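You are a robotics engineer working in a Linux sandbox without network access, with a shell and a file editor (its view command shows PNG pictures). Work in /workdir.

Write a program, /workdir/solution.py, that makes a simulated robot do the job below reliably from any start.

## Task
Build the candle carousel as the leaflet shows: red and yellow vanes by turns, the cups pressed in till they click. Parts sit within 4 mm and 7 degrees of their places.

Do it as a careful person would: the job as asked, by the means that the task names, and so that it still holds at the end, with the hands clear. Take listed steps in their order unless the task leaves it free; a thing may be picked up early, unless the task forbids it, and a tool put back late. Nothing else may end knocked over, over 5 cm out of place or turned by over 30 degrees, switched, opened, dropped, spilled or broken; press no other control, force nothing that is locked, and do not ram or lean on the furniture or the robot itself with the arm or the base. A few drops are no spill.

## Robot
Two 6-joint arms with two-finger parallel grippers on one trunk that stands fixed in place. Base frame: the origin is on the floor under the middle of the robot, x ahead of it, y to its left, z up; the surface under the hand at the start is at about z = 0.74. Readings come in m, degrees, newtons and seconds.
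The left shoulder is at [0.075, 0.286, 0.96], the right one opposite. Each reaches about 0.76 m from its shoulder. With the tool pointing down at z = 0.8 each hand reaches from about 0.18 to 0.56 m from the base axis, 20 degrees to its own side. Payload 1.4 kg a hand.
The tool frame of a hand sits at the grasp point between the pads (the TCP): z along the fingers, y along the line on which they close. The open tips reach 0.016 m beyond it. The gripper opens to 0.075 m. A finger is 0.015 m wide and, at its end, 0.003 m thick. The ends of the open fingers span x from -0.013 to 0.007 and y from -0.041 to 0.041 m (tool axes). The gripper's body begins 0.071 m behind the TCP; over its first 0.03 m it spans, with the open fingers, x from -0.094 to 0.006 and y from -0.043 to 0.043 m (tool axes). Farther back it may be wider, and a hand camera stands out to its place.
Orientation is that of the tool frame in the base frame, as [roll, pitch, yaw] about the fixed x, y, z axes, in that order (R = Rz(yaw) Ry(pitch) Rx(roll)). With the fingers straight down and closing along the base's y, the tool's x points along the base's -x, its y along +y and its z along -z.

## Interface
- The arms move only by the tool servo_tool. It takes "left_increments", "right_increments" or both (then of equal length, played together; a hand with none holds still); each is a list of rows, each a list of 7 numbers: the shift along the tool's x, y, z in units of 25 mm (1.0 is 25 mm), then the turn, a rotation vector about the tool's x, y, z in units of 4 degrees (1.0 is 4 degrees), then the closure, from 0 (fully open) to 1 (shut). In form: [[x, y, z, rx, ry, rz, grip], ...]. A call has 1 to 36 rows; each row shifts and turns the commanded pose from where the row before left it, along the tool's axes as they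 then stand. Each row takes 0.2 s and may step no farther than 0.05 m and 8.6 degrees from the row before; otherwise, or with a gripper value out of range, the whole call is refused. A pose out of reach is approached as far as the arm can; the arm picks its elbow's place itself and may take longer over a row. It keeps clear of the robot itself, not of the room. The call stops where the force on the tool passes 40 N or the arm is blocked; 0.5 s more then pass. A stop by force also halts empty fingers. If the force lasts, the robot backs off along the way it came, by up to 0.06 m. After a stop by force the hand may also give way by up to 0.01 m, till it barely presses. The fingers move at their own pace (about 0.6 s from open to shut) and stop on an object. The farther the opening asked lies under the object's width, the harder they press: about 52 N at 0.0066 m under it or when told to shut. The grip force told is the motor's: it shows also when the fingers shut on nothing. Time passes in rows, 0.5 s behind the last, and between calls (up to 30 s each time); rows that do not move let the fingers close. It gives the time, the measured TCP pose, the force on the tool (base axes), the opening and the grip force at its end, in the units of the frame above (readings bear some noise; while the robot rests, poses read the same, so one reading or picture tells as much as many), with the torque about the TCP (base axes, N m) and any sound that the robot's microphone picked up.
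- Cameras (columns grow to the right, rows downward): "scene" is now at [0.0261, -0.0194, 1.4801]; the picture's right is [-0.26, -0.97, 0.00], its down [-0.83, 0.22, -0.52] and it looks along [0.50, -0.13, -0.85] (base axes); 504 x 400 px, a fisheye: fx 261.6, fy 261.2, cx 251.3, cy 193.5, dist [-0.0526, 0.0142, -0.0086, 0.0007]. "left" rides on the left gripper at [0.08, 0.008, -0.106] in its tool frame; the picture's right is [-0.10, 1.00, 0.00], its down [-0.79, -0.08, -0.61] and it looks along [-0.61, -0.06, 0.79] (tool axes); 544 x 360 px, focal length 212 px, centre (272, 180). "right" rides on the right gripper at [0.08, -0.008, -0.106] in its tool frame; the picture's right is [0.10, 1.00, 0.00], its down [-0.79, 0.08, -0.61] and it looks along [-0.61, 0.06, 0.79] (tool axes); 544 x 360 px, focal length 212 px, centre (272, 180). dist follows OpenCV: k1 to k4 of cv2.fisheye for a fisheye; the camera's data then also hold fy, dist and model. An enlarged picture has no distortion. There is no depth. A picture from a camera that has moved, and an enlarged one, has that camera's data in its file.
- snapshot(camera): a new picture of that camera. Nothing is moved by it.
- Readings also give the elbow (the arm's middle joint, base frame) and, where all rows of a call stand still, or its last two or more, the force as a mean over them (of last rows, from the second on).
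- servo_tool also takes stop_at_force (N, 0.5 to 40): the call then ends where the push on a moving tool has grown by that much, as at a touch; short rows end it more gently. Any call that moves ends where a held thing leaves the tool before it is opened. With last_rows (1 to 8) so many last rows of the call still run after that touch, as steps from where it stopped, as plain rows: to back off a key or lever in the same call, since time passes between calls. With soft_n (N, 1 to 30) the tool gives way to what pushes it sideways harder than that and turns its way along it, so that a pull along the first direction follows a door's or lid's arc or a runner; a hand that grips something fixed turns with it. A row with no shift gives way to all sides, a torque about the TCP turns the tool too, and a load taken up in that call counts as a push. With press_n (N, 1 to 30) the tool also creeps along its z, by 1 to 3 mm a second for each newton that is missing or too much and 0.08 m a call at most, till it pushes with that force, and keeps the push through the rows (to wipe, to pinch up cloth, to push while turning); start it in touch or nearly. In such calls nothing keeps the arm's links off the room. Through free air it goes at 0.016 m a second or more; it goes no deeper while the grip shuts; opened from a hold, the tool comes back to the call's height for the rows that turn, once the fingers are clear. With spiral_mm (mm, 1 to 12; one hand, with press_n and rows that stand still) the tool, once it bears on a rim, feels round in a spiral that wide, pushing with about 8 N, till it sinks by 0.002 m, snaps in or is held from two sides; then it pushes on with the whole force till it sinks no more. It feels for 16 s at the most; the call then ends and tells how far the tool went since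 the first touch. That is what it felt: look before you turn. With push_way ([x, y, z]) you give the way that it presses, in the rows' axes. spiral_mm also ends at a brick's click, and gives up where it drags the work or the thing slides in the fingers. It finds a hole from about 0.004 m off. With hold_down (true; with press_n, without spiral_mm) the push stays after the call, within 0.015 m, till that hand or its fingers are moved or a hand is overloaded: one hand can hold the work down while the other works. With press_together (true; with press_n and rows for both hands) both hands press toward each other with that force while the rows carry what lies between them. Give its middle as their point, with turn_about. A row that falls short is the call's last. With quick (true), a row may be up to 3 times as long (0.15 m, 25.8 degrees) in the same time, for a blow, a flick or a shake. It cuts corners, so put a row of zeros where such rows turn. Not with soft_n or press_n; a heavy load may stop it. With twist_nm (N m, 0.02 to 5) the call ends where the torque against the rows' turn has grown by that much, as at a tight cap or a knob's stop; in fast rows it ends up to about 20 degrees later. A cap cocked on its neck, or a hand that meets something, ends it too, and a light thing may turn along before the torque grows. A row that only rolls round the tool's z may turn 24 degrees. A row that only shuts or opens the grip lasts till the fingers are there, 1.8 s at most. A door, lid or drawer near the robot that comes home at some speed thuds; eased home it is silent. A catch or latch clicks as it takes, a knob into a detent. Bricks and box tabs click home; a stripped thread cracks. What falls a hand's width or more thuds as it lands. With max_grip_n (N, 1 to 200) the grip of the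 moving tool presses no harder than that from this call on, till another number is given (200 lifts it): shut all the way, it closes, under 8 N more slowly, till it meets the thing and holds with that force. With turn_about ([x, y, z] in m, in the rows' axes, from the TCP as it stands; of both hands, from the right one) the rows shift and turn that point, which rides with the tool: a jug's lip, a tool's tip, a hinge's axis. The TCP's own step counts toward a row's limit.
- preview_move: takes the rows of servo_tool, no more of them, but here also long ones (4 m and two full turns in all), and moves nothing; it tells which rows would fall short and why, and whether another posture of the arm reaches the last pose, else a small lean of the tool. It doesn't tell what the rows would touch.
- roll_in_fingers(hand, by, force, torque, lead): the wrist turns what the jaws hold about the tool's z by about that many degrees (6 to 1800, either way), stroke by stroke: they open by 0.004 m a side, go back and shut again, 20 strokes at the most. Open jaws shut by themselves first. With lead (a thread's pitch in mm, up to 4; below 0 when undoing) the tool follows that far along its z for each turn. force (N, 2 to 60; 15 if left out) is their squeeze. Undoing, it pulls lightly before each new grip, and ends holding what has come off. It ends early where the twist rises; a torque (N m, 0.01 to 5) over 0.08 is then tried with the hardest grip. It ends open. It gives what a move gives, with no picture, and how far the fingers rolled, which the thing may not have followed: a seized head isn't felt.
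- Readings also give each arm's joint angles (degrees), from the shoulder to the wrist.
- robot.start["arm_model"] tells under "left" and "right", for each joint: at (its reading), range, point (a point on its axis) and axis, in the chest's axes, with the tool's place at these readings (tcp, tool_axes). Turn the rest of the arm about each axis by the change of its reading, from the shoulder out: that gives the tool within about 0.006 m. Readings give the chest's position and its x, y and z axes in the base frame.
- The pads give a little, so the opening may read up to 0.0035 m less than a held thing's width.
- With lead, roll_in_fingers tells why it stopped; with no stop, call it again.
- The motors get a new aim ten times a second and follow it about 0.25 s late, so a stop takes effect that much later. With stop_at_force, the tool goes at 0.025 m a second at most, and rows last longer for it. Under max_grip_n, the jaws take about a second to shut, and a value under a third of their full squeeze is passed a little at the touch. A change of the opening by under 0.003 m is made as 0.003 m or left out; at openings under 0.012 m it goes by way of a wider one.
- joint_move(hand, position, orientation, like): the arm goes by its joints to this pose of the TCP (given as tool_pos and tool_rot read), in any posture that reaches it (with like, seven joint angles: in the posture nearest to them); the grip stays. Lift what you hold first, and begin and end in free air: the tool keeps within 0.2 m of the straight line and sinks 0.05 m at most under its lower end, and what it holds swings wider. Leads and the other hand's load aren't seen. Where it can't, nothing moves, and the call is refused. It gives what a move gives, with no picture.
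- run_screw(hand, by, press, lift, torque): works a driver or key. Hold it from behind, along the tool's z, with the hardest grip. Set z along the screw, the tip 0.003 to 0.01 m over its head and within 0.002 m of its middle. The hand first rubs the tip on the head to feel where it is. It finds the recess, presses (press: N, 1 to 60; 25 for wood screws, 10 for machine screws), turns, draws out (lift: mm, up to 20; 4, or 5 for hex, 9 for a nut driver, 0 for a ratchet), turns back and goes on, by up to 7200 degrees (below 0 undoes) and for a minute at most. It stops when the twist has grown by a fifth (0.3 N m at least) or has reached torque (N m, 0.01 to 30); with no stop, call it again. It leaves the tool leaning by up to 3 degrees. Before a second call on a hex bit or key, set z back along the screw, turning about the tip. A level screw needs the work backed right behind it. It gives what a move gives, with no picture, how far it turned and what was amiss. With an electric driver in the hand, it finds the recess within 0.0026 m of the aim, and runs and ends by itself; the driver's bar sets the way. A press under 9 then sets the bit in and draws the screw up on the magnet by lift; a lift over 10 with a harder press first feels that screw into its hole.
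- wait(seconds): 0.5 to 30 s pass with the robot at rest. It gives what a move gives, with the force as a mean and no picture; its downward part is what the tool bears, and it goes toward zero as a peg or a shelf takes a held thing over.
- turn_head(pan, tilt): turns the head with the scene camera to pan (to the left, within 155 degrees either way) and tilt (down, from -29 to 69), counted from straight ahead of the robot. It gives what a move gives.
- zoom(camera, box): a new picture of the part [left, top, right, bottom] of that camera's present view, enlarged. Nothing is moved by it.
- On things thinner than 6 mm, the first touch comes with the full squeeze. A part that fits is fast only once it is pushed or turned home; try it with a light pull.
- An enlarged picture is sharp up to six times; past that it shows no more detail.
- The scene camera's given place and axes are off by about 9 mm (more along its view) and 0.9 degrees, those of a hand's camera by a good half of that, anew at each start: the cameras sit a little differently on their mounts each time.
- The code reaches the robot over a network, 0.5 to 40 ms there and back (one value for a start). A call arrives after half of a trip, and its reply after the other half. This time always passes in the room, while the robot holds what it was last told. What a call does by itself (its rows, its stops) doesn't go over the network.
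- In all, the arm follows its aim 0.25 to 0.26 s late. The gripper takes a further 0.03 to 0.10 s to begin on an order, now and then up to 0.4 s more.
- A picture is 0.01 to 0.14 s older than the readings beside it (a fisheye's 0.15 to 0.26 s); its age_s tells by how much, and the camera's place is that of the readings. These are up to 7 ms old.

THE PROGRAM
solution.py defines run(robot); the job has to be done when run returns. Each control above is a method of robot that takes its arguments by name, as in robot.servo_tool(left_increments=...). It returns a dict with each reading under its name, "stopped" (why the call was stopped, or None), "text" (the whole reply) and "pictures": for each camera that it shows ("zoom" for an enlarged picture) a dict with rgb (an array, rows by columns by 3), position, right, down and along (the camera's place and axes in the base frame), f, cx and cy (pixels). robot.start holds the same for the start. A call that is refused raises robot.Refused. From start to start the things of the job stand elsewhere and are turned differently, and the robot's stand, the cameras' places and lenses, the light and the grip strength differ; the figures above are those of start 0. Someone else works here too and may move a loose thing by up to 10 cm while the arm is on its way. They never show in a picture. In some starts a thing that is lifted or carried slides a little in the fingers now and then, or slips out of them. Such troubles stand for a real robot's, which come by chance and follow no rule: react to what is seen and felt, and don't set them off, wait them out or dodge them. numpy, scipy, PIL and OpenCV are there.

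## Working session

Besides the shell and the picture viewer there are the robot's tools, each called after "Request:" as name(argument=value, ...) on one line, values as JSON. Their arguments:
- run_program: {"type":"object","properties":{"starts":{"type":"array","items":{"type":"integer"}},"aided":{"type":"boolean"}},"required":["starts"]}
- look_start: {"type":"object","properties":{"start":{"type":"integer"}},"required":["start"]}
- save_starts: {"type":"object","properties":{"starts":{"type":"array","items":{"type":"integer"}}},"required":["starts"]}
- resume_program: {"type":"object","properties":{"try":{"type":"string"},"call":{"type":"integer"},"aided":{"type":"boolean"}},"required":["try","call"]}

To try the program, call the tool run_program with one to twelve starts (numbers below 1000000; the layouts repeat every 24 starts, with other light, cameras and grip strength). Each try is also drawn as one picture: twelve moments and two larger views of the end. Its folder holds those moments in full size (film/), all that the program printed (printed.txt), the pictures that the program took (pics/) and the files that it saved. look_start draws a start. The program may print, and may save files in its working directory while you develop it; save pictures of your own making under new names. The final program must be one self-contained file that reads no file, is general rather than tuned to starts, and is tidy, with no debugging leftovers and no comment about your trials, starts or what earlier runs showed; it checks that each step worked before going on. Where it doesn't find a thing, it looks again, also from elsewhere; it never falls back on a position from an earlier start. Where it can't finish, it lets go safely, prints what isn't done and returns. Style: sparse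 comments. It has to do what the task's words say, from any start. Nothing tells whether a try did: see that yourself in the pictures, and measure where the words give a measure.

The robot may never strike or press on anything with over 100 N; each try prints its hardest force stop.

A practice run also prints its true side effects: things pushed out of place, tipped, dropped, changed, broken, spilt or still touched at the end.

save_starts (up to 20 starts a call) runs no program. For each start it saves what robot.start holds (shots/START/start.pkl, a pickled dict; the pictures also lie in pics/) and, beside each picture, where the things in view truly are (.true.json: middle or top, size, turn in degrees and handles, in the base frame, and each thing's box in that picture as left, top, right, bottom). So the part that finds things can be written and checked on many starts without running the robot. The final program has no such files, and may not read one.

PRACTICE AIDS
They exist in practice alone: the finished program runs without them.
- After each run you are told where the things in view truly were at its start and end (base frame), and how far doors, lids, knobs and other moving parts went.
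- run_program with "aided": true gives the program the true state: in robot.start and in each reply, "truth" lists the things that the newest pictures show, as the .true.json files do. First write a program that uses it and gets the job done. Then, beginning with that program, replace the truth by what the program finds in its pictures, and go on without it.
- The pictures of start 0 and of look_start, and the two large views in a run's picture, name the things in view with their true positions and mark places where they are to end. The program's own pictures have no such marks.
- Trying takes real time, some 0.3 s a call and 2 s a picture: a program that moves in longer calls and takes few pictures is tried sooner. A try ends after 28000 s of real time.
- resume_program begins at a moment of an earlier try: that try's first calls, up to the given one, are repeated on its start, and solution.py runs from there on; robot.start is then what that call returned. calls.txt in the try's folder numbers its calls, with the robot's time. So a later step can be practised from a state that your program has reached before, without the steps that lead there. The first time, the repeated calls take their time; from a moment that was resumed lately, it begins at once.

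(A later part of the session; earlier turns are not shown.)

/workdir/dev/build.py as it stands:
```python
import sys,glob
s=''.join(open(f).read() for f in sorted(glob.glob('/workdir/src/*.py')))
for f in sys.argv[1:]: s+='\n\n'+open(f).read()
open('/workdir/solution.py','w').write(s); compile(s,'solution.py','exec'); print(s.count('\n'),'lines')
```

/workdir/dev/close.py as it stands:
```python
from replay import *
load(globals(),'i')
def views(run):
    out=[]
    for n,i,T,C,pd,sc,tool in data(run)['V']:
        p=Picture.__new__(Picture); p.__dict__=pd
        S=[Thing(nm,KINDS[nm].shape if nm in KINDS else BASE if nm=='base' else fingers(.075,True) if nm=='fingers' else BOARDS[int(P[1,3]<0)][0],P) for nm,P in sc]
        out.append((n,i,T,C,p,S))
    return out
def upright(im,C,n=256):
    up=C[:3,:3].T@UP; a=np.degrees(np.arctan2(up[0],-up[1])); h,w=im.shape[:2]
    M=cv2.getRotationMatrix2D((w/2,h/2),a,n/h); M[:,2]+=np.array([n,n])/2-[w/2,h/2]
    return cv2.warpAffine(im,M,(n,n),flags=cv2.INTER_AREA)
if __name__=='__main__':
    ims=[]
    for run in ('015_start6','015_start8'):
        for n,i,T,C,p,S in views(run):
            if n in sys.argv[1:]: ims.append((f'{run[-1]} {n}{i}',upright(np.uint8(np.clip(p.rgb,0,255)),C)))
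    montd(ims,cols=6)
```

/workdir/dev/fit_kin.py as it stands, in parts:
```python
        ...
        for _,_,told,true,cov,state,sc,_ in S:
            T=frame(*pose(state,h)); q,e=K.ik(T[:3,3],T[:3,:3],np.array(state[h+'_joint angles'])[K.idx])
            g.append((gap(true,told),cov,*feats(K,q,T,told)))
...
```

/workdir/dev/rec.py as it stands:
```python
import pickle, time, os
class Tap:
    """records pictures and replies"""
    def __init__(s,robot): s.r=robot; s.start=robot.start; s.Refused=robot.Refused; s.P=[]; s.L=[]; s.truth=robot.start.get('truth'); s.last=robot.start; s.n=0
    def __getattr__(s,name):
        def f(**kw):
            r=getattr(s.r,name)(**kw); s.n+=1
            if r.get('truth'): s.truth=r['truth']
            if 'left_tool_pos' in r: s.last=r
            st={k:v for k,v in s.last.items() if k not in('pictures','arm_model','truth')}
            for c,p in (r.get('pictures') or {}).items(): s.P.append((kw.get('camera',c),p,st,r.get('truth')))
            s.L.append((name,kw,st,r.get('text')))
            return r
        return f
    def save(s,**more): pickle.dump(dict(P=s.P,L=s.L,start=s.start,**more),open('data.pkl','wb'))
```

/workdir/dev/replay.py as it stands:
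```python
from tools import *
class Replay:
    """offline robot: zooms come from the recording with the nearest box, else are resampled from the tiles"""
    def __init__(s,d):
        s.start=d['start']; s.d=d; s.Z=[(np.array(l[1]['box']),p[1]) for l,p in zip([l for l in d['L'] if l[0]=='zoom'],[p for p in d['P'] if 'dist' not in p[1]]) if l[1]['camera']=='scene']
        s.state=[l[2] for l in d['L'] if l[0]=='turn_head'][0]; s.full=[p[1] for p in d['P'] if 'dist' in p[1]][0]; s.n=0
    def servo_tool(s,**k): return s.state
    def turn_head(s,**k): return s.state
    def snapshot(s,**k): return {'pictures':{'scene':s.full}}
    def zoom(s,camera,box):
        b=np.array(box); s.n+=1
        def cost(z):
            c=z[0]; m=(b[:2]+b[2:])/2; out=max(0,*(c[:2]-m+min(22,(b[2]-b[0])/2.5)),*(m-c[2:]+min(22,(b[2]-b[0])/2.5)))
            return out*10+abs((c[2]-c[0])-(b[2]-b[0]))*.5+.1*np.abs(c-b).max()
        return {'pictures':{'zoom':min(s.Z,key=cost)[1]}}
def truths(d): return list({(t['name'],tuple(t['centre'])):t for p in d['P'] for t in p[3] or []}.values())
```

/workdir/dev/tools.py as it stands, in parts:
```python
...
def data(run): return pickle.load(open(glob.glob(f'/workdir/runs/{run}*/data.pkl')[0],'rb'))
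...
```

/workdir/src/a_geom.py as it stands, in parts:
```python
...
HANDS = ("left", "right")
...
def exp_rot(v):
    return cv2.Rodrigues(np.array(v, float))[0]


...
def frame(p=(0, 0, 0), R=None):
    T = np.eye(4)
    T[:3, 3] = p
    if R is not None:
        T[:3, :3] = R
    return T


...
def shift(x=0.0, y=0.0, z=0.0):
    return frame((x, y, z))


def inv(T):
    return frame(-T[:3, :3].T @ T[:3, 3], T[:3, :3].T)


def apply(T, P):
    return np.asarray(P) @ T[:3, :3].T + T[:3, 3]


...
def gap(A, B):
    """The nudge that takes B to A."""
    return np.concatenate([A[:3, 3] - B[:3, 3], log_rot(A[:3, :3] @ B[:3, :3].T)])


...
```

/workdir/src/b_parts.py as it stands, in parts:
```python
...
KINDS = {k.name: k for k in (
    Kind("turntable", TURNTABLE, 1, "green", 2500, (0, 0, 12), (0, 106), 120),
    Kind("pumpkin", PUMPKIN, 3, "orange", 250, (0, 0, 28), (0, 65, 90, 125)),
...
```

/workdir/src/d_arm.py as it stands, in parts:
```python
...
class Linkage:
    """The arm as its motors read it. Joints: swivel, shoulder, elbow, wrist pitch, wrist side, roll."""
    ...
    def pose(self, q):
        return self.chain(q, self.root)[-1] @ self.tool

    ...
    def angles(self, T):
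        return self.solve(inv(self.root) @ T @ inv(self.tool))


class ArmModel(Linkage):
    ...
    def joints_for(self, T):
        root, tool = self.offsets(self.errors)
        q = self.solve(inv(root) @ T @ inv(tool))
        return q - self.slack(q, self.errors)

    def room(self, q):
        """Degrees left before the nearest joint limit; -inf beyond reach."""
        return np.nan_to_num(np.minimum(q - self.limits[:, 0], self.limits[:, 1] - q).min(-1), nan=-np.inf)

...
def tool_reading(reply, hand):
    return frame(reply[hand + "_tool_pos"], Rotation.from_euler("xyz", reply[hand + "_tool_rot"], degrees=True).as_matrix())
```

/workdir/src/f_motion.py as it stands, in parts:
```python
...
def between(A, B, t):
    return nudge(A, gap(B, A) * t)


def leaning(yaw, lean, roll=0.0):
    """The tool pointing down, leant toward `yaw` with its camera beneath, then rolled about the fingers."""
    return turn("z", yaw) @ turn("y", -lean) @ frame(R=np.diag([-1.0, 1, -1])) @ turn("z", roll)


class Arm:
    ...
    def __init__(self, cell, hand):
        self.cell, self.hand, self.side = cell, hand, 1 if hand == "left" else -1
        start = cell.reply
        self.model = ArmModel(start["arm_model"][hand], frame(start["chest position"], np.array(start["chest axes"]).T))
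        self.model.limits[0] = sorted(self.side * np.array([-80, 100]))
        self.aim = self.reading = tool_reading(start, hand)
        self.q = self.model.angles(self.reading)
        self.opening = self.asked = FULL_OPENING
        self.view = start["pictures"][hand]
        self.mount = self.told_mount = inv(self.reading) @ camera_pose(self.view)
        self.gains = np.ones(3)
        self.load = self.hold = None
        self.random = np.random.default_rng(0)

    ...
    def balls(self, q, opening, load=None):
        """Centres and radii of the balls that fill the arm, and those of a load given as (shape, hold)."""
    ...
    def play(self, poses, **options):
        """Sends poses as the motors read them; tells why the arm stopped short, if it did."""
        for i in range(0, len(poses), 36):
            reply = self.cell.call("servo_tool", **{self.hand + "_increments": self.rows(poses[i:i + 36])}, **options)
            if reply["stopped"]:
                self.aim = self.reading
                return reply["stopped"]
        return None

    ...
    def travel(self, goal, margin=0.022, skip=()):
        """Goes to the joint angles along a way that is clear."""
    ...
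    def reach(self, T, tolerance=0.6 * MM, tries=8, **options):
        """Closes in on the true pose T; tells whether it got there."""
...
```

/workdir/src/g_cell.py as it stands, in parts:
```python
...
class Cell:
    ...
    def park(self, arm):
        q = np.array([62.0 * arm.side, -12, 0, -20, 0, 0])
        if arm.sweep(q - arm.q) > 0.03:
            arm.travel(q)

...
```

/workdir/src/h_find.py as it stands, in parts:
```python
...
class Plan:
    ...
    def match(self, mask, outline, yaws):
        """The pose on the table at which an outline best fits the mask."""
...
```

View /tmp/m.png

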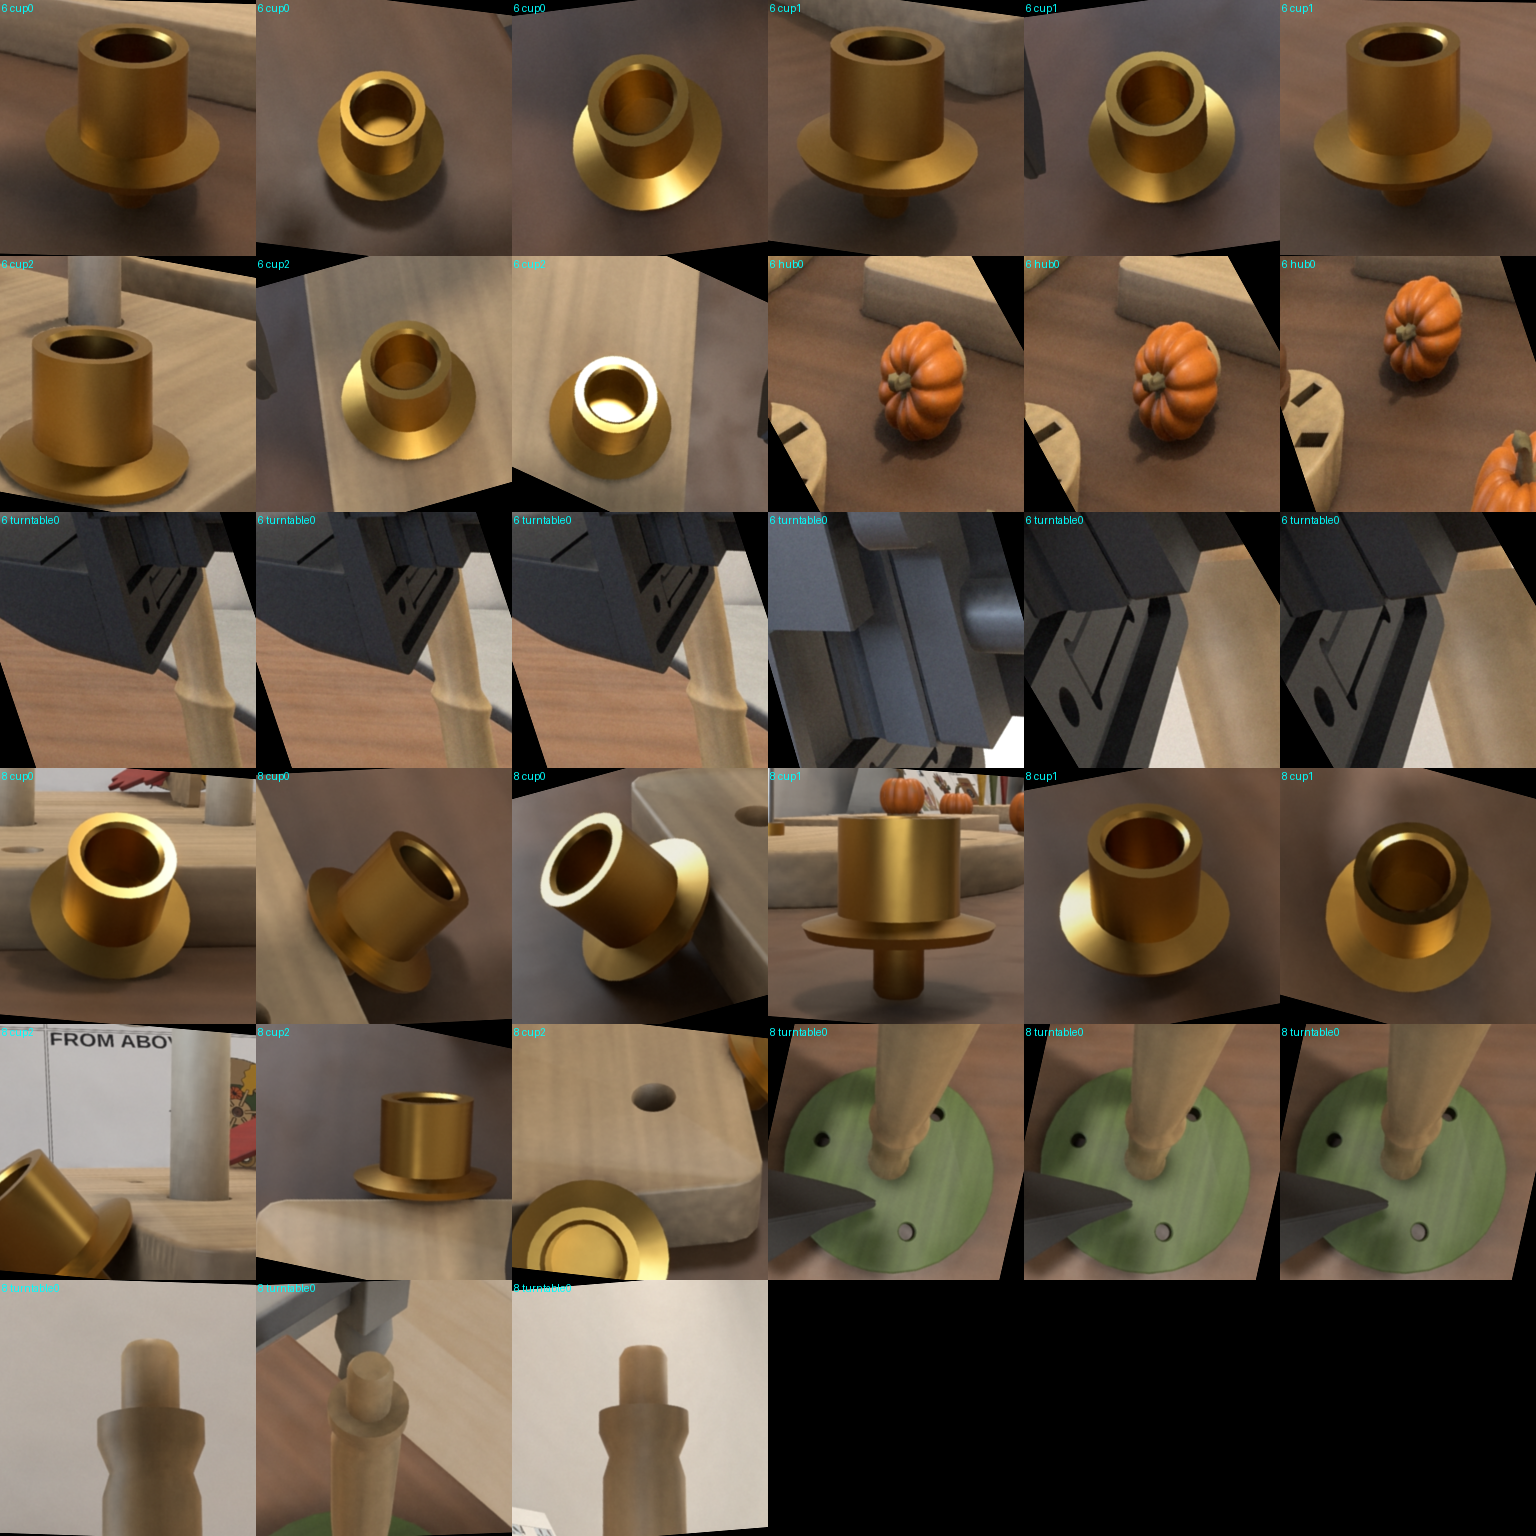

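```bash
cd /workdir/dev && cat > a_.py <<'E'
from close import *
d=data('015_start6'); aim={h:tool_reading(d['start'],h) for h in HANDS}
for n,(name,kw,st,text) in enumerate(d['L']):
    if name=='servo_tool':
        for h in HANDS:
            rows=kw.get(h+'_increments')
            if rows:
                for r in rows: aim[h]=aim[h]@frame(np.array(r[:3])*.025,exp_rot(np.radians(np.array(r[3:6])*4)))
                e=gap(aim[h],tool_reading(st,h))*([1000]*3+[57.3]*3)
                if np.abs(e[:3]).max()>12 or np.abs(e[3:]).max()>3 or st['stopped']: print(n,h,len(rows),e,st['stopped'],np.array(st[h+'_joint angles']),text[:250].replace('\n',' '))
for n,i,T,C,p,S in views('015_start6'):
    if n in('hub','turntable'): print(n,T[:3,3],C[:3,3],C[:3,2],apply(inv(C),T[:3,3]))
E
python3 a_.py
```

```text
85 right 21 [  22.83  103.27    8.4    15.79   34.66 -108.18] None [-36.9   7.2   0.  148.6  13.9  44.1 -56.1] time_s: 128.5 left_tool_pos: [0.1937, 0.5497, 1.1006] left_tool_rot: [-179.7, 31.9, -118.0] left_contact_force: [0.1, 0.1, 0.1] left_ft_torque: [-0.02, 0.02, 0.0] left_opening: 0.0745 left_grip_force: 0.1 left_joint angles: [-62.0, -11.7, 0.0, 89.8, 
88 right 32 [ 33.89  -0.09  -3.52 -55.92  -4.69  23.1 ] None [ -29.1   21.     0.   122.6   52.4   43.8 -117.1] time_s: 131.9 left_tool_pos: [0.1937, 0.5497, 1.1007] left_tool_rot: [-179.7, 31.9, -118.0] left_contact_force: [0.9, -0.3, 0.2] left_ft_torque: [0.03, -0.01, -0.02] left_opening: 0.0745 left_grip_force: 0.1 left_joint angles: [-62.0, -11.7, 0.0, 89.
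91 right 29 [-143.55 -201.69  271.92    0.04   23.63 -139.29] None [ -29.8   22.3    0.   122.3   53.5   42.5 -117.4] time_s: 133.8 left_tool_pos: [0.1937, 0.5497, 1.1007] left_tool_rot: [-179.7, 31.9, -118.0] left_contact_force: [-0.3, -0.2, -0.7] left_ft_torque: [0.04, 0.0, 0.02] left_opening: 0.0745 left_grip_force: 0.0 left_joint angles: [-62.0, -11.7, 0.0, 89.8
92 left 17 [-20.18  -4.12 -50.49  -0.04   5.2   -0.31] None [ 43.9   0.2   0.  147.5  12.8 136.2  68.8] time_s: 137.7 left_tool_pos: [0.3114, 0.1854, 0.8374] left_tool_rot: [-174.2, 49.0, -144.0] left_contact_force: [1.6, -0.9, -0.3] left_ft_torque: [-0.03, 0.06, -0.02] left_opening: 0.0745 left_grip_force: 0.0 left_joint angles: [43.9, 0.2, 0.0, 147.5
95 left 22 [-11.48  -5.09 -54.81  -0.36   5.54  -0.58] None [ 20.    4.5   0.  119.4  50.2  92.8 -91.9] time_s: 143.7 left_tool_pos: [0.3625, 0.2449, 0.8996] left_tool_rot: [174.2, -2.9, 68.3] left_contact_force: [-1.5, 0.8, -0.9] left_ft_torque: [-0.01, -0.01, 0.03] left_opening: 0.0745 left_grip_force: 0.1 left_joint angles: [20.0, 4.5, 0.0, 119.4, 5
98 left 26 [-17.58  -4.48 -58.49  -0.64   6.18  -0.03] None [ 16.9  11.    0.  115.8  46.5  93.7  94.3] time_s: 150.4 left_tool_pos: [0.3703, 0.171, 0.8797] left_tool_rot: [-173.0, 3.1, -102.2] left_contact_force: [-0.1, 0.1, 0.8] left_ft_torque: [-0.03, 0.01, 0.01] left_opening: 0.0745 left_grip_force: 0.1 left_joint angles: [16.9, 11.0, 0.0, 115.8, 4
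101 left 24 [-20.09  -8.07 -54.17  -1.48   5.46  -0.5 ] None [-51.7   9.2   0.  139.3  14.7  41.  -75.5] time_s: 157.3 left_tool_pos: [0.3181, 0.4693, 0.8337] left_tool_rot: [171.0, 50.5, 144.2] left_contact_force: [0.5, -0.3, 0.8] left_ft_torque: [0.03, -0.01, -0.01] left_opening: 0.0745 left_grip_force: 0.0 left_joint angles: [-51.7, 9.2, 0.0, 139.3, 
104 left 24 [-15.67  -5.99 -58.9   -0.33   5.55  -0.27] None [-25.5  15.5   0.  116.8  41.2  88.8 100.5] time_s: 163.7 left_tool_pos: [0.3933, 0.4078, 0.8568] left_tool_rot: [-173.8, -2.3, -54.2] left_contact_force: [-1.3, -0.2, 0.5] left_ft_torque: [-0.03, 0.03, 0.0] left_opening: 0.0745 left_grip_force: 0.1 left_joint angles: [-25.5, 15.5, 0.0, 116.8,
107 left 17 [-18.1   -5.15 -51.47  -0.04   5.08  -0.39] None [ -8.1 -11.    0.  159.9 -10.9 110.1  25.2] time_s: 168.9 left_tool_pos: [0.328, 0.3782, 0.8381] left_tool_rot: [-175.6, 45.6, -137.0] left_contact_force: [-1.2, 0.5, -0.4] left_ft_torque: [0.0, -0.02, 0.0] left_opening: 0.0745 left_grip_force: 0.0 left_joint angles: [-8.1, -11.0, 0.0, 159.9, 
110 left 14 [-16.03  -4.72 -55.58  -0.45   4.85  -0.55] None [-18.7  -0.6   0.  151.8 -12.5  48.5 -47.1] time_s: 173.7 left_tool_pos: [0.3817, 0.3179, 0.8531] left_tool_rot: [165.6, 54.5, 127.9] left_contact_force: [-1.1, -0.8, 1.8] left_ft_torque: [-0.02, 0.03, 0.0] left_opening: 0.0745 left_grip_force: 0.0 left_joint angles: [-18.7, -0.6, 0.0, 151.8, 
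113 left 23 [-13.    -6.74 -60.85  -0.13   5.55  -0.13] None [  6.6  11.8   0.  112.1  44.4  91.9 103.7] time_s: 179.9 left_tool_pos: [0.4233, 0.2207, 0.8972] left_tool_rot: [-168.2, -1.0, -82.8] left_contact_force: [-2.3, 0.4, -1.0] left_ft_torque: [-0.05, 0.05, -0.01] left_opening: 0.0745 left_grip_force: 0.1 left_joint angles: [6.6, 11.8, 0.0, 112.1,
116 left 27 [-11.87  -4.7  -63.85   0.1    5.77  -0.87] None [ 10.8  10.1   0.  110.1  46.  100.5 -86. ] time_s: 186.9 left_tool_pos: [0.4273, 0.3047, 0.9248] left_tool_rot: [165.4, -9.2, 85.7] left_contact_force: [0.2, -0.3, 1.1] left_ft_torque: [0.0, 0.05, -0.02] left_opening: 0.0745 left_grip_force: 0.0 left_joint angles: [10.8, 10.1, 0.0, 110.1, 46.
119 left 23 [ 11.1   -4.88 -37.59  -0.45   4.9   -0.03] None [-68.2 -10.2   0.   80.   75.9  83.1  -2.8] time_s: 193.1 left_tool_pos: [0.1812, 0.5542, 1.1384] left_tool_rot: [-175.0, 34.6, -115.2] left_contact_force: [0.6, 0.2, -0.3] left_ft_torque: [0.03, 0.02, -0.01] left_opening: 0.0745 left_grip_force: 0.1 left_joint angles: [-68.2, -10.2, 0.0, 80.0
120 right 36 [-115.85 -194.55  230.46   -7.38   28.13 -117.72] None [ -29.9   22.4    0.   122.    53.5   42.4 -117.4] time_s: 193.8 left_tool_pos: [0.1812, 0.5542, 1.1384] left_tool_rot: [-175.0, 34.6, -115.2] left_contact_force: [0.9, 0.5, 0.4] left_ft_torque: [-0.01, 0.01, 0.02] left_opening: 0.0745 left_grip_force: 0.1 left_joint angles: [-68.2, -10.2, 0.0, 80.0,
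121 right 3 [-158.25 -164.59  242.02   -7.27   27.69 -118.59] None [ -37.1   23.1    0.   114.9   58.    36.6 -101.7] time_s: 195.0 left_tool_pos: [0.1812, 0.5542, 1.1385] left_tool_rot: [-175.0, 34.6, -115.2] left_contact_force: [0.6, -0.3, -1.3] left_ft_torque: [0.05, 0.0, -0.04] left_opening: 0.0745 left_grip_force: 0.1 left_joint angles: [-68.2, -10.2, 0.0, 80.0
122 left 16 [-16.66  -6.88 -61.92  -0.43   5.81  -1.08] None [ 10.9  -3.3   0.  140.3  -2.1 106.7  18.3] time_s: 199.0 left_tool_pos: [0.4146, 0.267, 0.8885] left_tool_rot: [-177.4, 47.4, -164.4] left_contact_force: [-0.1, 0.6, 0.5] left_ft_torque: [-0.02, -0.03, 0.02] left_opening: 0.0745 left_grip_force: 0.0 left_joint angles: [10.9, -3.3, 0.0, 140.3,
125 left 18 [-10.04  -4.47 -69.13  -0.45   5.61  -0.35] None [  6.2  23.5   0.   90.4  52.1  94.8 -92.4] time_s: 204.5 left_tool_pos: [0.4965, 0.3106, 0.9295] left_tool_rot: [166.1, -5.2, 82.6] left_contact_force: [0.3, -0.4, -0.2] left_ft_torque: [0.01, 0.02, 0.03] left_opening: 0.0745 left_grip_force: 0.0 left_joint angles: [6.2, 23.5, 0.0, 90.4, 52.1
128 left 26 [-11.38  -5.27 -67.43  -0.73   5.88   0.14] None [ 3.2 33.6  0.  73.8 70.6 93.6 81.7] time_s: 211.2 left_tool_pos: [0.4777, 0.2437, 0.921] left_tool_rot: [-178.5, 3.9, -101.3] left_contact_force: [-0.9, -0.6, 0.0] left_ft_torque: [-0.01, 0.03, -0.02] left_opening: 0.0745 left_grip_force: 0.1 left_joint angles: [3.2, 33.6, 0.0, 73.8, 7
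131 left 15 [ 11.4   -3.08 -39.69  -0.22   5.23  -0.66] None [-68.2 -10.2   0.   79.4  76.6  83.1  -2.1] time_s: 215.8 left_tool_pos: [0.1809, 0.5524, 1.1405] left_tool_rot: [-174.5, 34.5, -114.3] left_contact_force: [0.3, 0.5, -0.5] left_ft_torque: [-0.01, 0.02, 0.02] left_opening: 0.0745 left_grip_force: 0.0 left_joint angles: [-68.2, -10.2, 0.0, 79.4
132 right 36 [-123.63 -167.02  233.9   -11.8    33.33 -113.08] None [ -37.1   27.8    0.   114.7   65.1   37.4 -117.6] time_s: 216.8 left_tool_pos: [0.1808, 0.5525, 1.1406] left_tool_rot: [-174.5, 34.5, -114.3] left_contact_force: [0.3, 0.4, 0.5] left_ft_torque: [0.0, 0.02, 0.02] left_opening: 0.0745 left_grip_force: 0.0 left_joint angles: [-68.2, -10.2, 0.0, 79.4, 7
133 right 2 [-155.85 -155.99  242.22  -12.28   32.57 -113.73] None [ -40.3   28.1    0.   110.9   64.3   33.3 -103.9] time_s: 217.7 left_tool_pos: [0.1809, 0.5524, 1.1406] left_tool_rot: [-174.5, 34.5, -114.3] left_contact_force: [-0.9, 0.3, 0.7] left_ft_torque: [0.0, 0.01, 0.02] left_opening: 0.0745 left_grip_force: 0.0 left_joint angles: [-68.2, -10.2, 0.0, 79.4, 
134 right 36 [-96.16  65.29 -30.31 -77.07  16.43 -34.92] None [ -40.    32.5    0.   110.5   70.    34.5 -117.6] time_s: 219.3 left_tool_pos: [0.1808, 0.5525, 1.1405] left_tool_rot: [-174.5, 34.5, -114.3] left_contact_force: [0.5, -0.4, 0.7] left_ft_torque: [-0.01, 0.01, 0.01] left_opening: 0.0745 left_grip_force: 0.1 left_joint angles: [-68.2, -10.2, 0.0, 79.4
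135 right 13 [ -17.63  139.77 -166.33  -65.25   16.67  -38.55] None [-46.5  24.9   0.  124.2  86.3   7.7 -84.4] time_s: 222.4 left_tool_pos: [0.1808, 0.5524, 1.1405] left_tool_rot: [-174.5, 34.5, -114.3] left_contact_force: [0.3, -0.2, 0.5] left_ft_torque: [-0.02, 0.0, 0.03] left_opening: 0.0745 left_grip_force: 0.0 left_joint angles: [-68.2, -10.2, 0.0, 79.4,
138 right 34 [  86.8    94.28 -128.36  -85.03  -49.44  104.25] None [-46.2  25.2   0.  124.   86.6   7.6 -84.6] time_s: 224.3 left_tool_pos: [0.1808, 0.5524, 1.1405] left_tool_rot: [-174.5, 34.5, -114.3] left_contact_force: [-0.3, 0.2, 0.6] left_ft_torque: [0.0, 0.0, 0.04] left_opening: 0.0745 left_grip_force: 0.0 left_joint angles: [-68.2, -10.2, 0.0, 79.4, 7
141 right 36 [104.04 175.69 -35.74 -17.89  67.17 -10.24] None [-51.9  24.4   0.  130.5  85.7   2.8 -80.4] time_s: 226.6 left_tool_pos: [0.1808, 0.5524, 1.1405] left_tool_rot: [-174.5, 34.5, -114.3] left_contact_force: [1.2, 0.2, 0.2] left_ft_torque: [0.02, 0.02, 0.01] left_opening: 0.0745 left_grip_force: 0.0 left_joint angles: [-68.2, -10.2, 0.0, 79.4, 
142 right 6 [  62.78  168.27 -150.08  -18.35   92.63  -43.22] None [-52.   24.5   0.  130.5  86.    2.8 -79.8] time_s: 227.3 left_tool_pos: [0.1808, 0.5524, 1.1405] left_tool_rot: [-174.5, 34.5, -114.3] left_contact_force: [-0.1, 0.5, 0.8] left_ft_torque: [0.0, 0.01, 0.01] left_opening: 0.0745 left_grip_force: 0.1 left_joint angles: [-68.2, -10.2, 0.0, 79.4, 
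145 left 1 [ 11.6   -3.08 -39.69  -0.22   5.23  -0.66] None [-68.2 -10.2   0.   79.4  76.6  83.1  -2.1] time_s: 229.1 left_tool_pos: [0.1807, 0.5524, 1.1405] left_tool_rot: [-174.5, 34.5, -114.3] left_contact_force: [-0.5, -0.1, 0.6] left_mean force: [0.37, 0.35, 0.39] left_ft_torque: [-0.02, 0.0, 0.01] left_opening: 0.0745 left_grip_force: 0.1 left_jo
146 right 30 [-103.65 -213.19  151.12  -54.72   61.12  -48.76] None [-52.   24.5   0.  130.5  86.    2.8 -79.8] time_s: 229.8 left_tool_pos: [0.1807, 0.5524, 1.1405] left_tool_rot: [-174.5, 34.5, -114.3] left_contact_force: [0.4, -0.5, 0.6] left_ft_torque: [-0.03, 0.0, -0.01] left_opening: 0.0745 left_grip_force: 0.0 left_joint angles: [-68.2, -10.2, 0.0, 79.4
147 right 24 [  32.16 -166.56 -158.89  -64.88   19.61   -3.73] None [-51.9  24.1   0.  130.5  86.    2.7 -79.6] time_s: 230.6 left_tool_pos: [0.1807, 0.5524, 1.1405] left_tool_rot: [-174.5, 34.5, -114.3] left_contact_force: [-0.1, 0.6, 0.0] left_ft_torque: [-0.01, 0.0, 0.01] left_opening: 0.0745 left_grip_force: 0.0 left_joint angles: [-68.2, -10.2, 0.0, 79.4,
150 right 22 [  31.96 -166.76 -160.99  -65.03   19.5    -3.63] None [-51.8  23.6   0.  130.5  86.1   2.7 -79. ] time_s: 232.5 left_tool_pos: [0.1807, 0.5524, 1.1405] left_tool_rot: [-174.5, 34.5, -114.3] left_contact_force: [-0.8, 0.1, 1.3] left_ft_torque: [-0.01, 0.03, -0.01] left_opening: 0.0745 left_grip_force: 0.2 left_joint angles: [-68.2, -10.2, 0.0, 79.
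153 right 23 [  32.36 -167.06 -162.49  -65.33   19.29   -3.44] None [-51.8  23.2   0.  130.6  86.3   2.6 -78.4] time_s: 234.3 left_tool_pos: [0.1807, 0.5524, 1.1405] left_tool_rot: [-174.5, 34.5, -114.3] left_contact_force: [0.2, -0.4, -0.6] left_ft_torque: [-0.03, 0.0, -0.03] left_opening: 0.0745 left_grip_force: 0.0 left_joint angles: [-68.2, -10.2, 0.0, 79.
156 right 36 [  95.27 -117.62   -2.16  -67.6    42.44  -83.45] None [-51.8  23.1   0.  130.7  86.3   2.6 -77.8] time_s: 236.5 left_tool_pos: [0.1807, 0.5523, 1.1405] left_tool_rot: [-174.5, 34.5, -114.3] left_contact_force: [0.3, 0.5, 0.4] left_ft_torque: [0.0, -0.01, 0.01] left_opening: 0.0745 left_grip_force: 0.0 left_joint angles: [-68.3, -10.3, 0.0, 79.4, 
157 right 4 [  91.61 -120.62  -68.75  -71.05   47.62  -82.7 ] None [-52.5  22.5   0.  130.7  86.3   2.6 -75.4] time_s: 237.2 left_tool_pos: [0.1807, 0.5523, 1.1405] left_tool_rot: [-174.5, 34.5, -114.3] left_contact_force: [-0.7, -0.7, 0.5] left_ft_torque: [-0.03, -0.03, 0.0] left_opening: 0.0745 left_grip_force: 0.1 left_joint angles: [-68.3, -10.3, 0.0, 79.
160 right 36 [  63.08 -160.95    5.76 -111.8    -4.96   59.47] None [-52.4  22.5   0.  130.7  86.3   2.6 -75.3] time_s: 239.1 left_tool_pos: [0.1807, 0.5523, 1.1405] left_tool_rot: [-174.5, 34.5, -114.3] left_contact_force: [0.5, 0.1, 0.2] left_ft_torque: [0.02, 0.0, -0.02] left_opening: 0.0745 left_grip_force: 0.0 left_joint angles: [-68.3, -10.3, 0.0, 79.4, 
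161 right 5 [  66.57 -178.75   12.19 -111.69   -4.71   60.13] None [-44.5   5.6   0.  148.4  -3.2   3.5  -2.5] time_s: 240.7 left_tool_pos: [0.1806, 0.5523, 1.1405] left_tool_rot: [-174.5, 34.5, -114.3] left_contact_force: [-0.6, 0.8, -0.2] left_ft_torque: [0.02, 0.0, 0.02] left_opening: 0.0745 left_grip_force: 0.1 left_joint angles: [-68.3, -10.3, 0.0, 79.4,
164 right 28 [  31.69 -177.69  -32.92  -63.18   -7.47  -23.09] None [-44.5   5.1   0.  151.5 -16.3   3.4   8.5] time_s: 242.6 left_tool_pos: [0.1807, 0.5523, 1.1405] left_tool_rot: [-174.5, 34.5, -114.3] left_contact_force: [0.0, 0.3, 1.1] left_ft_torque: [0.0, -0.02, 0.02] left_opening: 0.0745 left_grip_force: 0.1 left_joint angles: [-68.3, -10.3, 0.0, 79.4, 
167 left 1 [ 11.6   -2.98 -39.59  -0.22   5.23  -0.66] None [-68.3 -10.3   0.   79.4  76.6  83.   -2.1] time_s: 244.4 left_tool_pos: [0.1807, 0.5523, 1.1404] left_tool_rot: [-174.5, 34.5, -114.3] left_contact_force: [0.2, 0.2, -0.5] left_mean force: [0.11, -0.1, 0.11] left_ft_torque: [-0.05, -0.02, 0.02] left_opening: 0.0745 left_grip_force: 0.1 left_j
168 right 24 [-135.15 -220.19  162.02  -46.62   60.87  -59.49] None [-44.4   4.9   0.  152.5 -21.8   3.   14.1] time_s: 245.1 left_tool_pos: [0.1807, 0.5523, 1.1404] left_tool_rot: [-174.5, 34.5, -114.3] left_contact_force: [0.7, 0.3, 0.2] left_ft_torque: [0.02, 0.0, -0.02] left_opening: 0.0745 left_grip_force: 0.2 left_joint angles: [-68.3, -10.3, 0.0, 79.4, 
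169 left 1 [ 11.6   -2.98 -39.59  -0.22   5.23  -0.66] None [-68.3 -10.3   0.   79.4  76.6  83.   -2.1] time_s: 246.0 left_tool_pos: [0.1807, 0.5523, 1.1404] left_tool_rot: [-174.5, 34.5, -114.3] left_contact_force: [0.8, 0.2, 0.3] left_mean force: [0.5, 0.16, 0.26] left_ft_torque: [0.0, -0.02, 0.01] left_opening: 0.0745 left_grip_force: 0.1 left_joint
170 right 28 [-134.75 -222.99  159.72  -46.39   61.25  -60.01] None [-44.    4.6   0.  154.8 -31.2   3.   21. ] time_s: 246.8 left_tool_pos: [0.1806, 0.5523, 1.1404] left_tool_rot: [-174.5, 34.5, -114.3] left_contact_force: [-0.2, 0.2, 0.1] left_ft_torque: [0.0, 0.04, 0.02] left_opening: 0.0745 left_grip_force: 0.0 left_joint angles: [-68.3, -10.3, 0.0, 79.4, 
171 left 13 [-17.79  -8.28 -70.68  -0.73   5.86  -0.72] None [-27.8  19.6   0.  121.2  -7.4  75.1  -0.6] time_s: 250.3 left_tool_pos: [0.478, 0.4724, 0.8635] left_tool_rot: [-165.7, 46.7, -153.1] left_contact_force: [-0.6, -0.9, 0.7] left_ft_torque: [0.02, -0.04, 0.03] left_opening: 0.0745 left_grip_force: 0.0 left_joint angles: [-27.8, 19.6, 0.0, 121.2
174 left 18 [-16.72  -7.15 -81.42  -0.23   6.06  -0.28] None [-20.3  62.7   0.   35.6  72.1  88.3  95.5] time_s: 255.5 left_tool_pos: [0.5925, 0.4453, 0.8702] left_tool_rot: [-170.6, -2.5, -64.6] left_contact_force: [-3.3, -1.1, -1.1] left_ft_torque: [0.0, -0.06, -0.03] left_opening: 0.0745 left_grip_force: 0.1 left_joint angles: [-20.3, 62.7, 0.0, 35.6
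177 left 30 [ -46.87   51.77 -122.59  -29.62  -11.62  164.86] None [-20.7  66.3   0.   16.4  84.3  87.6  89.8] time_s: 257.8 left_tool_pos: [0.5933, 0.4468, 0.9248] left_tool_rot: [-166.9, -2.3, -70.0] left_contact_force: [-0.2, -0.9, 0.9] left_ft_torque: [0.02, 0.01, 0.02] left_opening: 0.0745 left_grip_force: 0.0 left_joint angles: [-20.7, 66.3, 0.0, 16.4, 
180 left 36 [-397.7   102.62  175.31   35.27    9.74  -39.9 ] None [-20.8  66.8   0.   15.   85.2  87.6  86.6] time_s: 259.6 left_tool_pos: [0.59, 0.4467, 0.9255] left_tool_rot: [-166.9, -1.6, -73.1] left_contact_force: [0.5, -0.1, 0.2] left_ft_torque: [0.05, -0.02, 0.05] left_opening: 0.0745 left_grip_force: 0.1 left_joint angles: [-20.8, 66.8, 0.0, 15.0, 85
181 right 29 [-135.05 -224.69  159.62  -46.76   61.65  -60.37] None [-43.7   6.6   0.  156.7 -42.7   2.5  28.7] time_s: 260.4 left_tool_pos: [0.59, 0.4468, 0.9254] left_tool_rot: [-166.9, -1.6, -73.1] left_contact_force: [-0.3, 0.4, 0.2] left_ft_torque: [0.0, 0.0, 0.0] left_opening: 0.0745 left_grip_force: 0.0 left_joint angles: [-20.8, 66.8, 0.0, 15.0, 85.2, 
hub [ 0.37 -0.21  0.74] [ 0.19 -0.37  0.91] [0.92 0.31 0.24] [-0.15 -0.18  0.18]
hub [ 0.37 -0.21  0.74] [ 0.19 -0.37  0.91] [0.92 0.31 0.24] [-0.15 -0.18  0.18]
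hub [ 0.37 -0.21  0.74] [ 0.17 -0.35  0.92] [0.97 0.11 0.19] [-0.17 -0.17  0.18]
turntable [ 0.41 -0.49  0.74] [ 0.17 -0.35  0.92] [0.97 0.11 0.19] [-0.26  0.09  0.18]
turntable [ 0.41 -0.49  0.74] [ 0.17 -0.35  0.92] [0.98 0.11 0.19] [-0.27  0.09  0.18]
turntable [ 0.41 -0.49  0.74] [ 0.17 -0.34  0.93] [0.98 0.11 0.19] [-0.27  0.09  0.18]
turntable [ 0.41 -0.49  0.74] [ 0.17 -0.34  0.93] [0.98 0.09 0.16] [-0.27  0.1   0.19]
turntable [ 0.41 -0.49  0.74] [ 0.21 -0.35  0.89] [0.95 0.18 0.27] [-0.25  0.05  0.12]
turntable [ 0.41 -0.49  0.74] [ 0.21 -0.35  0.89] [0.95 0.16 0.28] [-0.25  0.05  0.12]
```

```bash
cd /workdir/dev && cat > a_.py <<'E'
from close import *
import re
for run in ('015_start6','015_start8'):
  d=data(run); k=0; t=0
  for n,(name,kw,st,text) in enumerate(d['L']):
    if name=='servo_tool':
        extra=[l for l in text.split('\n') if not re.match(r'(time_s|left_|right_|chest|head pan)',l)]
        if any(extra) and k<5: k+=1; print(run,n,list(kw),len(list(kw.values())[0]),'dt %.1f'%(st['time_s']-t),extra,[x for x in st if not x.startswith(('left_','right_'))])
    t=st['time_s']
d=data('015_start6')
for n in range(80,94):
    name,kw,st,text=d['L'][n]; print(n,name,list(kw),st['time_s'],st['left_tool_pos'],st['right_joint angles'])
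print(d['L'][85][3])
E
python3 a_.py
```

```text
015_start6 0 ['left_increments'] 10 dt 2.6 ["left joints allow a turn about the tool's z of: [120.0, -120.0]"] ['stopped', 'text', 'time_s', "left joints allow a turn about the tool's z of", 'chest position', 'chest axes', 'head pan, tilt']
015_start6 1 ['right_increments'] 10 dt 2.5 ["right joints allow a turn about the tool's z of: [120.0, -120.0]"] ['stopped', 'text', 'time_s', "right joints allow a turn about the tool's z of", 'chest position', 'chest axes', 'head pan, tilt']
015_start6 20 ['left_increments'] 15 dt 16.9 ["left joints allow a turn about the tool's z of: [120.0, -120.0]"] ['stopped', 'text', 'time_s', "left joints allow a turn about the tool's z of", 'chest position', 'chest axes', 'head pan, tilt']
015_start6 23 ['left_increments'] 16 dt 4.3 ["left joints allow a turn about the tool's z of: [10.0, -230.0]"] ['stopped', 'text', 'time_s', "left joints allow a turn about the tool's z of", 'chest position', 'chest axes', 'head pan, tilt']
015_start6 26 ['left_increments'] 4 dt 1.4 ["left joints allow a turn about the tool's z of: [10.0, -230.0]"] ['stopped', 'text', 'time_s', "left joints allow a turn about the tool's z of", 'chest position', 'chest axes', 'head pan, tilt']
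015_start8 0 ['left_increments'] 10 dt 2.6 ["left joints allow a turn about the tool's z of: [120.0, -120.0]"] ['stopped', 'text', 'time_s', "left joints allow a turn about the tool's z of", 'chest position', 'chest axes', 'head pan, tilt']
015_start8 1 ['right_increments'] 10 dt 2.5 ["right joints allow a turn about the tool's z of: [120.0, -120.0]"] ['stopped', 'text', 'time_s', "right joints allow a turn about the tool's z of", 'chest position', 'chest axes', 'head pan, tilt']
015_start8 21 ['left_increments'] 14 dt 17.7 ["left joints allow a turn about the tool's z of: [120.0, -120.0]"] ['stopped', 'text', 'time_s', "left joints allow a turn about the tool's z of", 'chest position', 'chest axes', 'head pan, tilt']
015_start8 24 ['left_increments'] 16 dt 4.4 ["left joints allow a turn about the tool's z of: [10.0, -230.0]"] ['stopped', 'text', 'time_s', "left joints allow a turn about the tool's z of", 'chest position', 'chest axes', 'head pan, tilt']
015_start8 27 ['left_increments'] 8 dt 2.1 ["left joints allow a turn about the tool's z of: [20.0, -20.0]"] ['stopped', 'text', 'time_s', "left joints allow a turn about the tool's z of", 'chest position', 'chest axes', 'head pan, tilt']
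80 wait ['seconds'] 121.0 [0.1938, 0.5497, 1.1005] [3.7, 14.2, 0.0, 137.7, 8.3, 117.7, 51.7]
81 zoom ['camera', 'box'] 121.0 [0.1938, 0.5497, 1.1005] [3.7, 14.2, 0.0, 137.7, 8.3, 117.7, 51.7]
82 servo_tool ['right_increments'] 125.9 [0.1937, 0.5497, 1.1006] [-38.4, 13.6, 0.0, 152.8, 8.6, 35.4, -87.8]
83 wait ['seconds'] 126.9 [0.1937, 0.5497, 1.1006] [-38.4, 13.6, 0.0, 152.8, 8.6, 35.4, -87.8]
84 zoom ['camera', 'box'] 126.9 [0.1937, 0.5497, 1.1006] [-38.4, 13.6, 0.0, 152.8, 8.6, 35.4, -87.8]
85 servo_tool ['right_increments'] 128.5 [0.1937, 0.5497, 1.1006] [-36.9, 7.2, 0.0, 148.6, 13.9, 44.1, -56.1]
86 wait ['seconds'] 129.5 [0.1937, 0.5497, 1.1006] [-36.9, 7.2, 0.0, 148.6, 14.0, 44.1, -56.0]
87 zoom ['camera', 'box'] 129.5 [0.1937, 0.5497, 1.1006] [-36.9, 7.2, 0.0, 148.6, 14.0, 44.1, -56.0]
88 servo_tool ['right_increments'] 131.9 [0.1937, 0.5497, 1.1007] [-29.1, 21.0, 0.0, 122.6, 52.4, 43.8, -117.1]
89 wait ['seconds'] 132.9 [0.1937, 0.5497, 1.1007] [-29.1, 21.0, 0.0, 122.6, 52.4, 43.8, -117.1]
90 zoom ['camera', 'box'] 132.9 [0.1937, 0.5497, 1.1007] [-29.1, 21.0, 0.0, 122.6, 52.4, 43.8, -117.1]
91 servo_tool ['right_increments'] 133.8 [0.1937, 0.5497, 1.1007] [-29.8, 22.3, 0.0, 122.3, 53.5, 42.5, -117.4]
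92 servo_tool ['left_increments'] 137.7 [0.3114, 0.1854, 0.8374] [-29.8, 22.3, 0.0, 122.3, 53.5, 42.5, -117.4]
93 wait ['seconds'] 138.7 [0.311, 0.1859, 0.837] [-29.8, 22.3, 0.0, 122.2, 53.5, 42.5, -117.4]
time_s: 128.5
left_tool_pos: [0.1937, 0.5497, 1.1006]
left_tool_rot: [-179.7, 31.9, -118.0]
left_contact_force: [0.1, 0.1, 0.1]
left_ft_torque: [-0.02, 0.02, 0.0]
left_opening: 0.0745
left_grip_force: 0.1
left_joint angles: [-62.0, -11.7, 0.0, 89.8, 70.1, 89.7, 0.0]
left_elbow: [0.0441, 0.2701, 1.219]
right_tool_pos: [0.2942, -0.3583, 0.806]
right_tool_rot: [160.1, 43.3, -164.4]
right_contact_force: [0.5, -1.1, 0.0]
right_ft_torque: [-0.01, -0.07, 0.07]
right_opening: 0.075
right_grip_force: 0.2
right_joint angles: [-36.9, 7.2, 0.0, 148.6, 13.9, 44.1, -56.1]
right_elbow: [0.103, -0.3322, 1.222]
right hand out of reach, approached as far as the arm can: row 5 (row 5: the arm would meet the robot's body; short by 0.008 m and 8.0 degrees)
right joints allow a turn about the tool's z of: [0.0, -60.0]
chest position: [0.0, 0.0, 0.9601]
chest axes: [[1.0, 0.0, 0.0], [0.0, 1.0, 0.0], [0.0, 0.0, 1.0]]
head pan, tilt: [0.0, 56.1]
```

```bash
cd /workdir/dev && cat > a_.py <<'E'
from close import *
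for run in ('014_start1','014_start4','015_start6','015_start8'):
  d=data(run); seen=set(); M={h:Linkage(d['start']['arm_model'][h],frame([0,0,.96])) for h in HANDS}
  for n,(name,kw,st,text) in enumerate(d['L']):
    for l in (text or '').split('\n'):
        if 'reach' in l and name=='servo_tool':
            h=l.split()[0]
            if h not in seen or run[-1]=='8': print(run,n,len(kw[h+'_increments']),l[0],l[l.index('can:')+4:],M[h].angles(tool_reading(st,h)))
            seen.add(h)
print(M['left'].limits.T,M['left'].links,M['left'].tool[:3,3],M['left'].root[:3,3])
E
python3 a_.py | head -30; grep -n "preview" -r /workdir/dev/*.py | head -3
```

```text
015_start6 85 21 r  row 5 (row 5: the arm would meet the robot's body; short by 0.008 m and 8.0 degrees) [-36.94   7.27  58.57 -75.96  45.96  56.21]
015_start6 92 17 l  row 14 (row 14: the arm would meet the robot's body; short by 0.023 m and 4.0 degrees) [-43.85   0.18  57.52 -77.26  46.16  68.8 ]
[[-173.  -88.  -88. -178.  -88. -118.]
 [ 148.  118.   85.   -2.   88.  118.]] [array([ 0.02, -0.  ,  0.  ]), array([-0.  ,  0.  ,  0.26]), array([ 0.25, -0.  ,  0.06]), array([ 0.  ,  0.  , -0.07])] [-0.04  0.   -0.17] [0.06 0.3  0.96]
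```

```bash
cd /workdir
cat > dev/x_prev.py <<'E'
import re
def run(robot):
    c=Cell(robot); rnd=np.random.default_rng(0); D=[]; H=[]
    for a in c.arms: c.park(a)
    def prev(a,poses):
        keep=a.aim; rows=a.rows(poses); a.aim=keep
        return robot.preview_move(**{a.hand+'_increments':rows})['text']
    for a in c.arms:
        n=0
        while n<220:
            q=np.array([rnd.uniform(-75,55)*a.side,rnd.uniform(-35,30),rnd.uniform(25,82),rnd.uniform(-150,-10),rnd.uniform(-80,80),rnd.uniform(-112,112)])
            P,r=a.balls(q,.075)
            if (P[:,2]-r).min()<.74 or a.model.pose(q)[0,3]<.2: continue
            Q=np.linspace(a.q,q,37)[1:]; n+=1
            D.append((a.hand,Q,prev(a,a.model.pose(Q))))
    L,R=c.arms
    for op in (.075,.01):
        L.asked=R.asked=op
        T=shift(.36,0,1.0)@leaning(-45,70); L.travel(L.model.joints_for(T)); L.reach(T)
        T=shift(.33,-.13,1.03)@leaning(45,70); R.travel(R.model.joints_for(T)); R.reach(T)
        n=0
        while n<60:
            G=frame(L.reading[:3,3]+rnd.normal(size=3)*.012)@leaning(rnd.uniform(20,80),rnd.uniform(40,95),rnd.uniform(-110,110))
            poses=[between(R.aim,G@shift(z=-.07),t) for t in np.linspace(0,1,16)[1:]]+[G@shift(z=z) for z in np.linspace(-.065,.03,20)]
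            if R.model.room(R.model.angles(np.array(poses))).min()<3: continue
            n+=1; H.append((op,L.q,R.model.angles(np.array(poses)),prev(R,poses)))
    pickle.dump(dict(D=D,H=H,start=robot.start),open('data.pkl','wb'))
    print([d[2] for d in D if 'short' in d[2]][0]); print(H[0][3])
E
python3 dev/build.py dev/rec.py dev/x_prev.py
```

```text
1492 lines
```

Request:
run_program(starts=[0], aided=true)

```text
start 0: the program ran to its end; ended at 45 s after 587 calls; force stops 0; side effects: none; picture: runs/016_start0/film.png
truly, at the start (base frame, m): carousel base middle [0.453, 0.001, 0.789], turned -74.0 degrees; carousel turntable middle [0.32, -0.41, 0.836], turned 138.0 degrees; peg pumpkin middle [0.412, -0.248, 0.765], turned -86.0 degrees; slim candle middle [0.402, 0.355, 0.787], turned -90.0 degrees; peg pumpkin middle [0.326, -0.275, 0.765], turned -177.0 degrees; slim candle middle [0.402, 0.28, 0.787], turned -90.0 degrees; peg pumpkin middle [0.308, -0.197, 0.765], turned 26.0 degrees; slim candle middle [0.402, 0.205, 0.787], turned -90.0 degrees; fan hub middle [0.548, -0.479, 0.764], turned -73.0 degrees; red leaf vane middle [0.57, 0.422, 0.747], turned -168.0 degrees; yellow leaf vane middle [0.508, 0.205, 0.767], turned 0.0 degrees; red leaf vane middle [0.508, 0.28, 0.767], turned 0.0 degrees; yellow leaf vane middle [0.58, -0.21, 0.757], turned 179.0 degrees; red leaf vane middle [0.623, -0.311, 0.747], turned 23.0 degrees; yellow leaf vane middle [0.569, -0.375, 0.766], turned 0.0 degrees; candle cup middle [0.309, 0.453, 0.757], turned -99.0 degrees
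truly, at the end (base frame, m): carousel base middle [0.453, 0.001, 0.789], turned -74.0 degrees; carousel turntable middle [0.32, -0.41, 0.836], turned 138.0 degrees; peg pumpkin middle [0.412, -0.248, 0.765], turned -86.0 degrees; slim candle middle [0.402, 0.355, 0.787], turned -90.0 degrees; peg pumpkin middle [0.326, -0.275, 0.765], turned -177.0 degrees; slim candle middle [0.402, 0.28, 0.787], turned -90.0 degrees; peg pumpkin middle [0.308, -0.197, 0.765], turned 26.0 degrees; slim candle middle [0.402, 0.205, 0.787], turned -90.0 degrees; fan hub middle [0.548, -0.479, 0.764], turned -73.0 degrees; red leaf vane middle [0.57, 0.422, 0.747], turned -168.0 degrees; red leaf vane middle [0.508, 0.28, 0.767], turned 0.0 degrees; yellow leaf vane middle [0.58, -0.21, 0.757], turned 179.0 degrees; red leaf vane middle [0.623, -0.311, 0.747], turned 23.0 degrees; yellow leaf vane middle [0.569, -0.375, 0.766], turned 0.0 degrees; candle cup middle [0.309, 0.453, 0.757], turned -99.0 degrees; candle cup middle [0.294, 0.304, 0.757], turned 145.0 degrees
left hand would fall short: row 33, 34, 35, 36 (row 33: the arm would meet the robot's body; short by 0.005 m and 1.0 degrees; no clear posture reaches the last pose from here; it does with the tool turned by [-28.0, 11.0, -1.0] degrees about the base axes)
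every row is in reach
```

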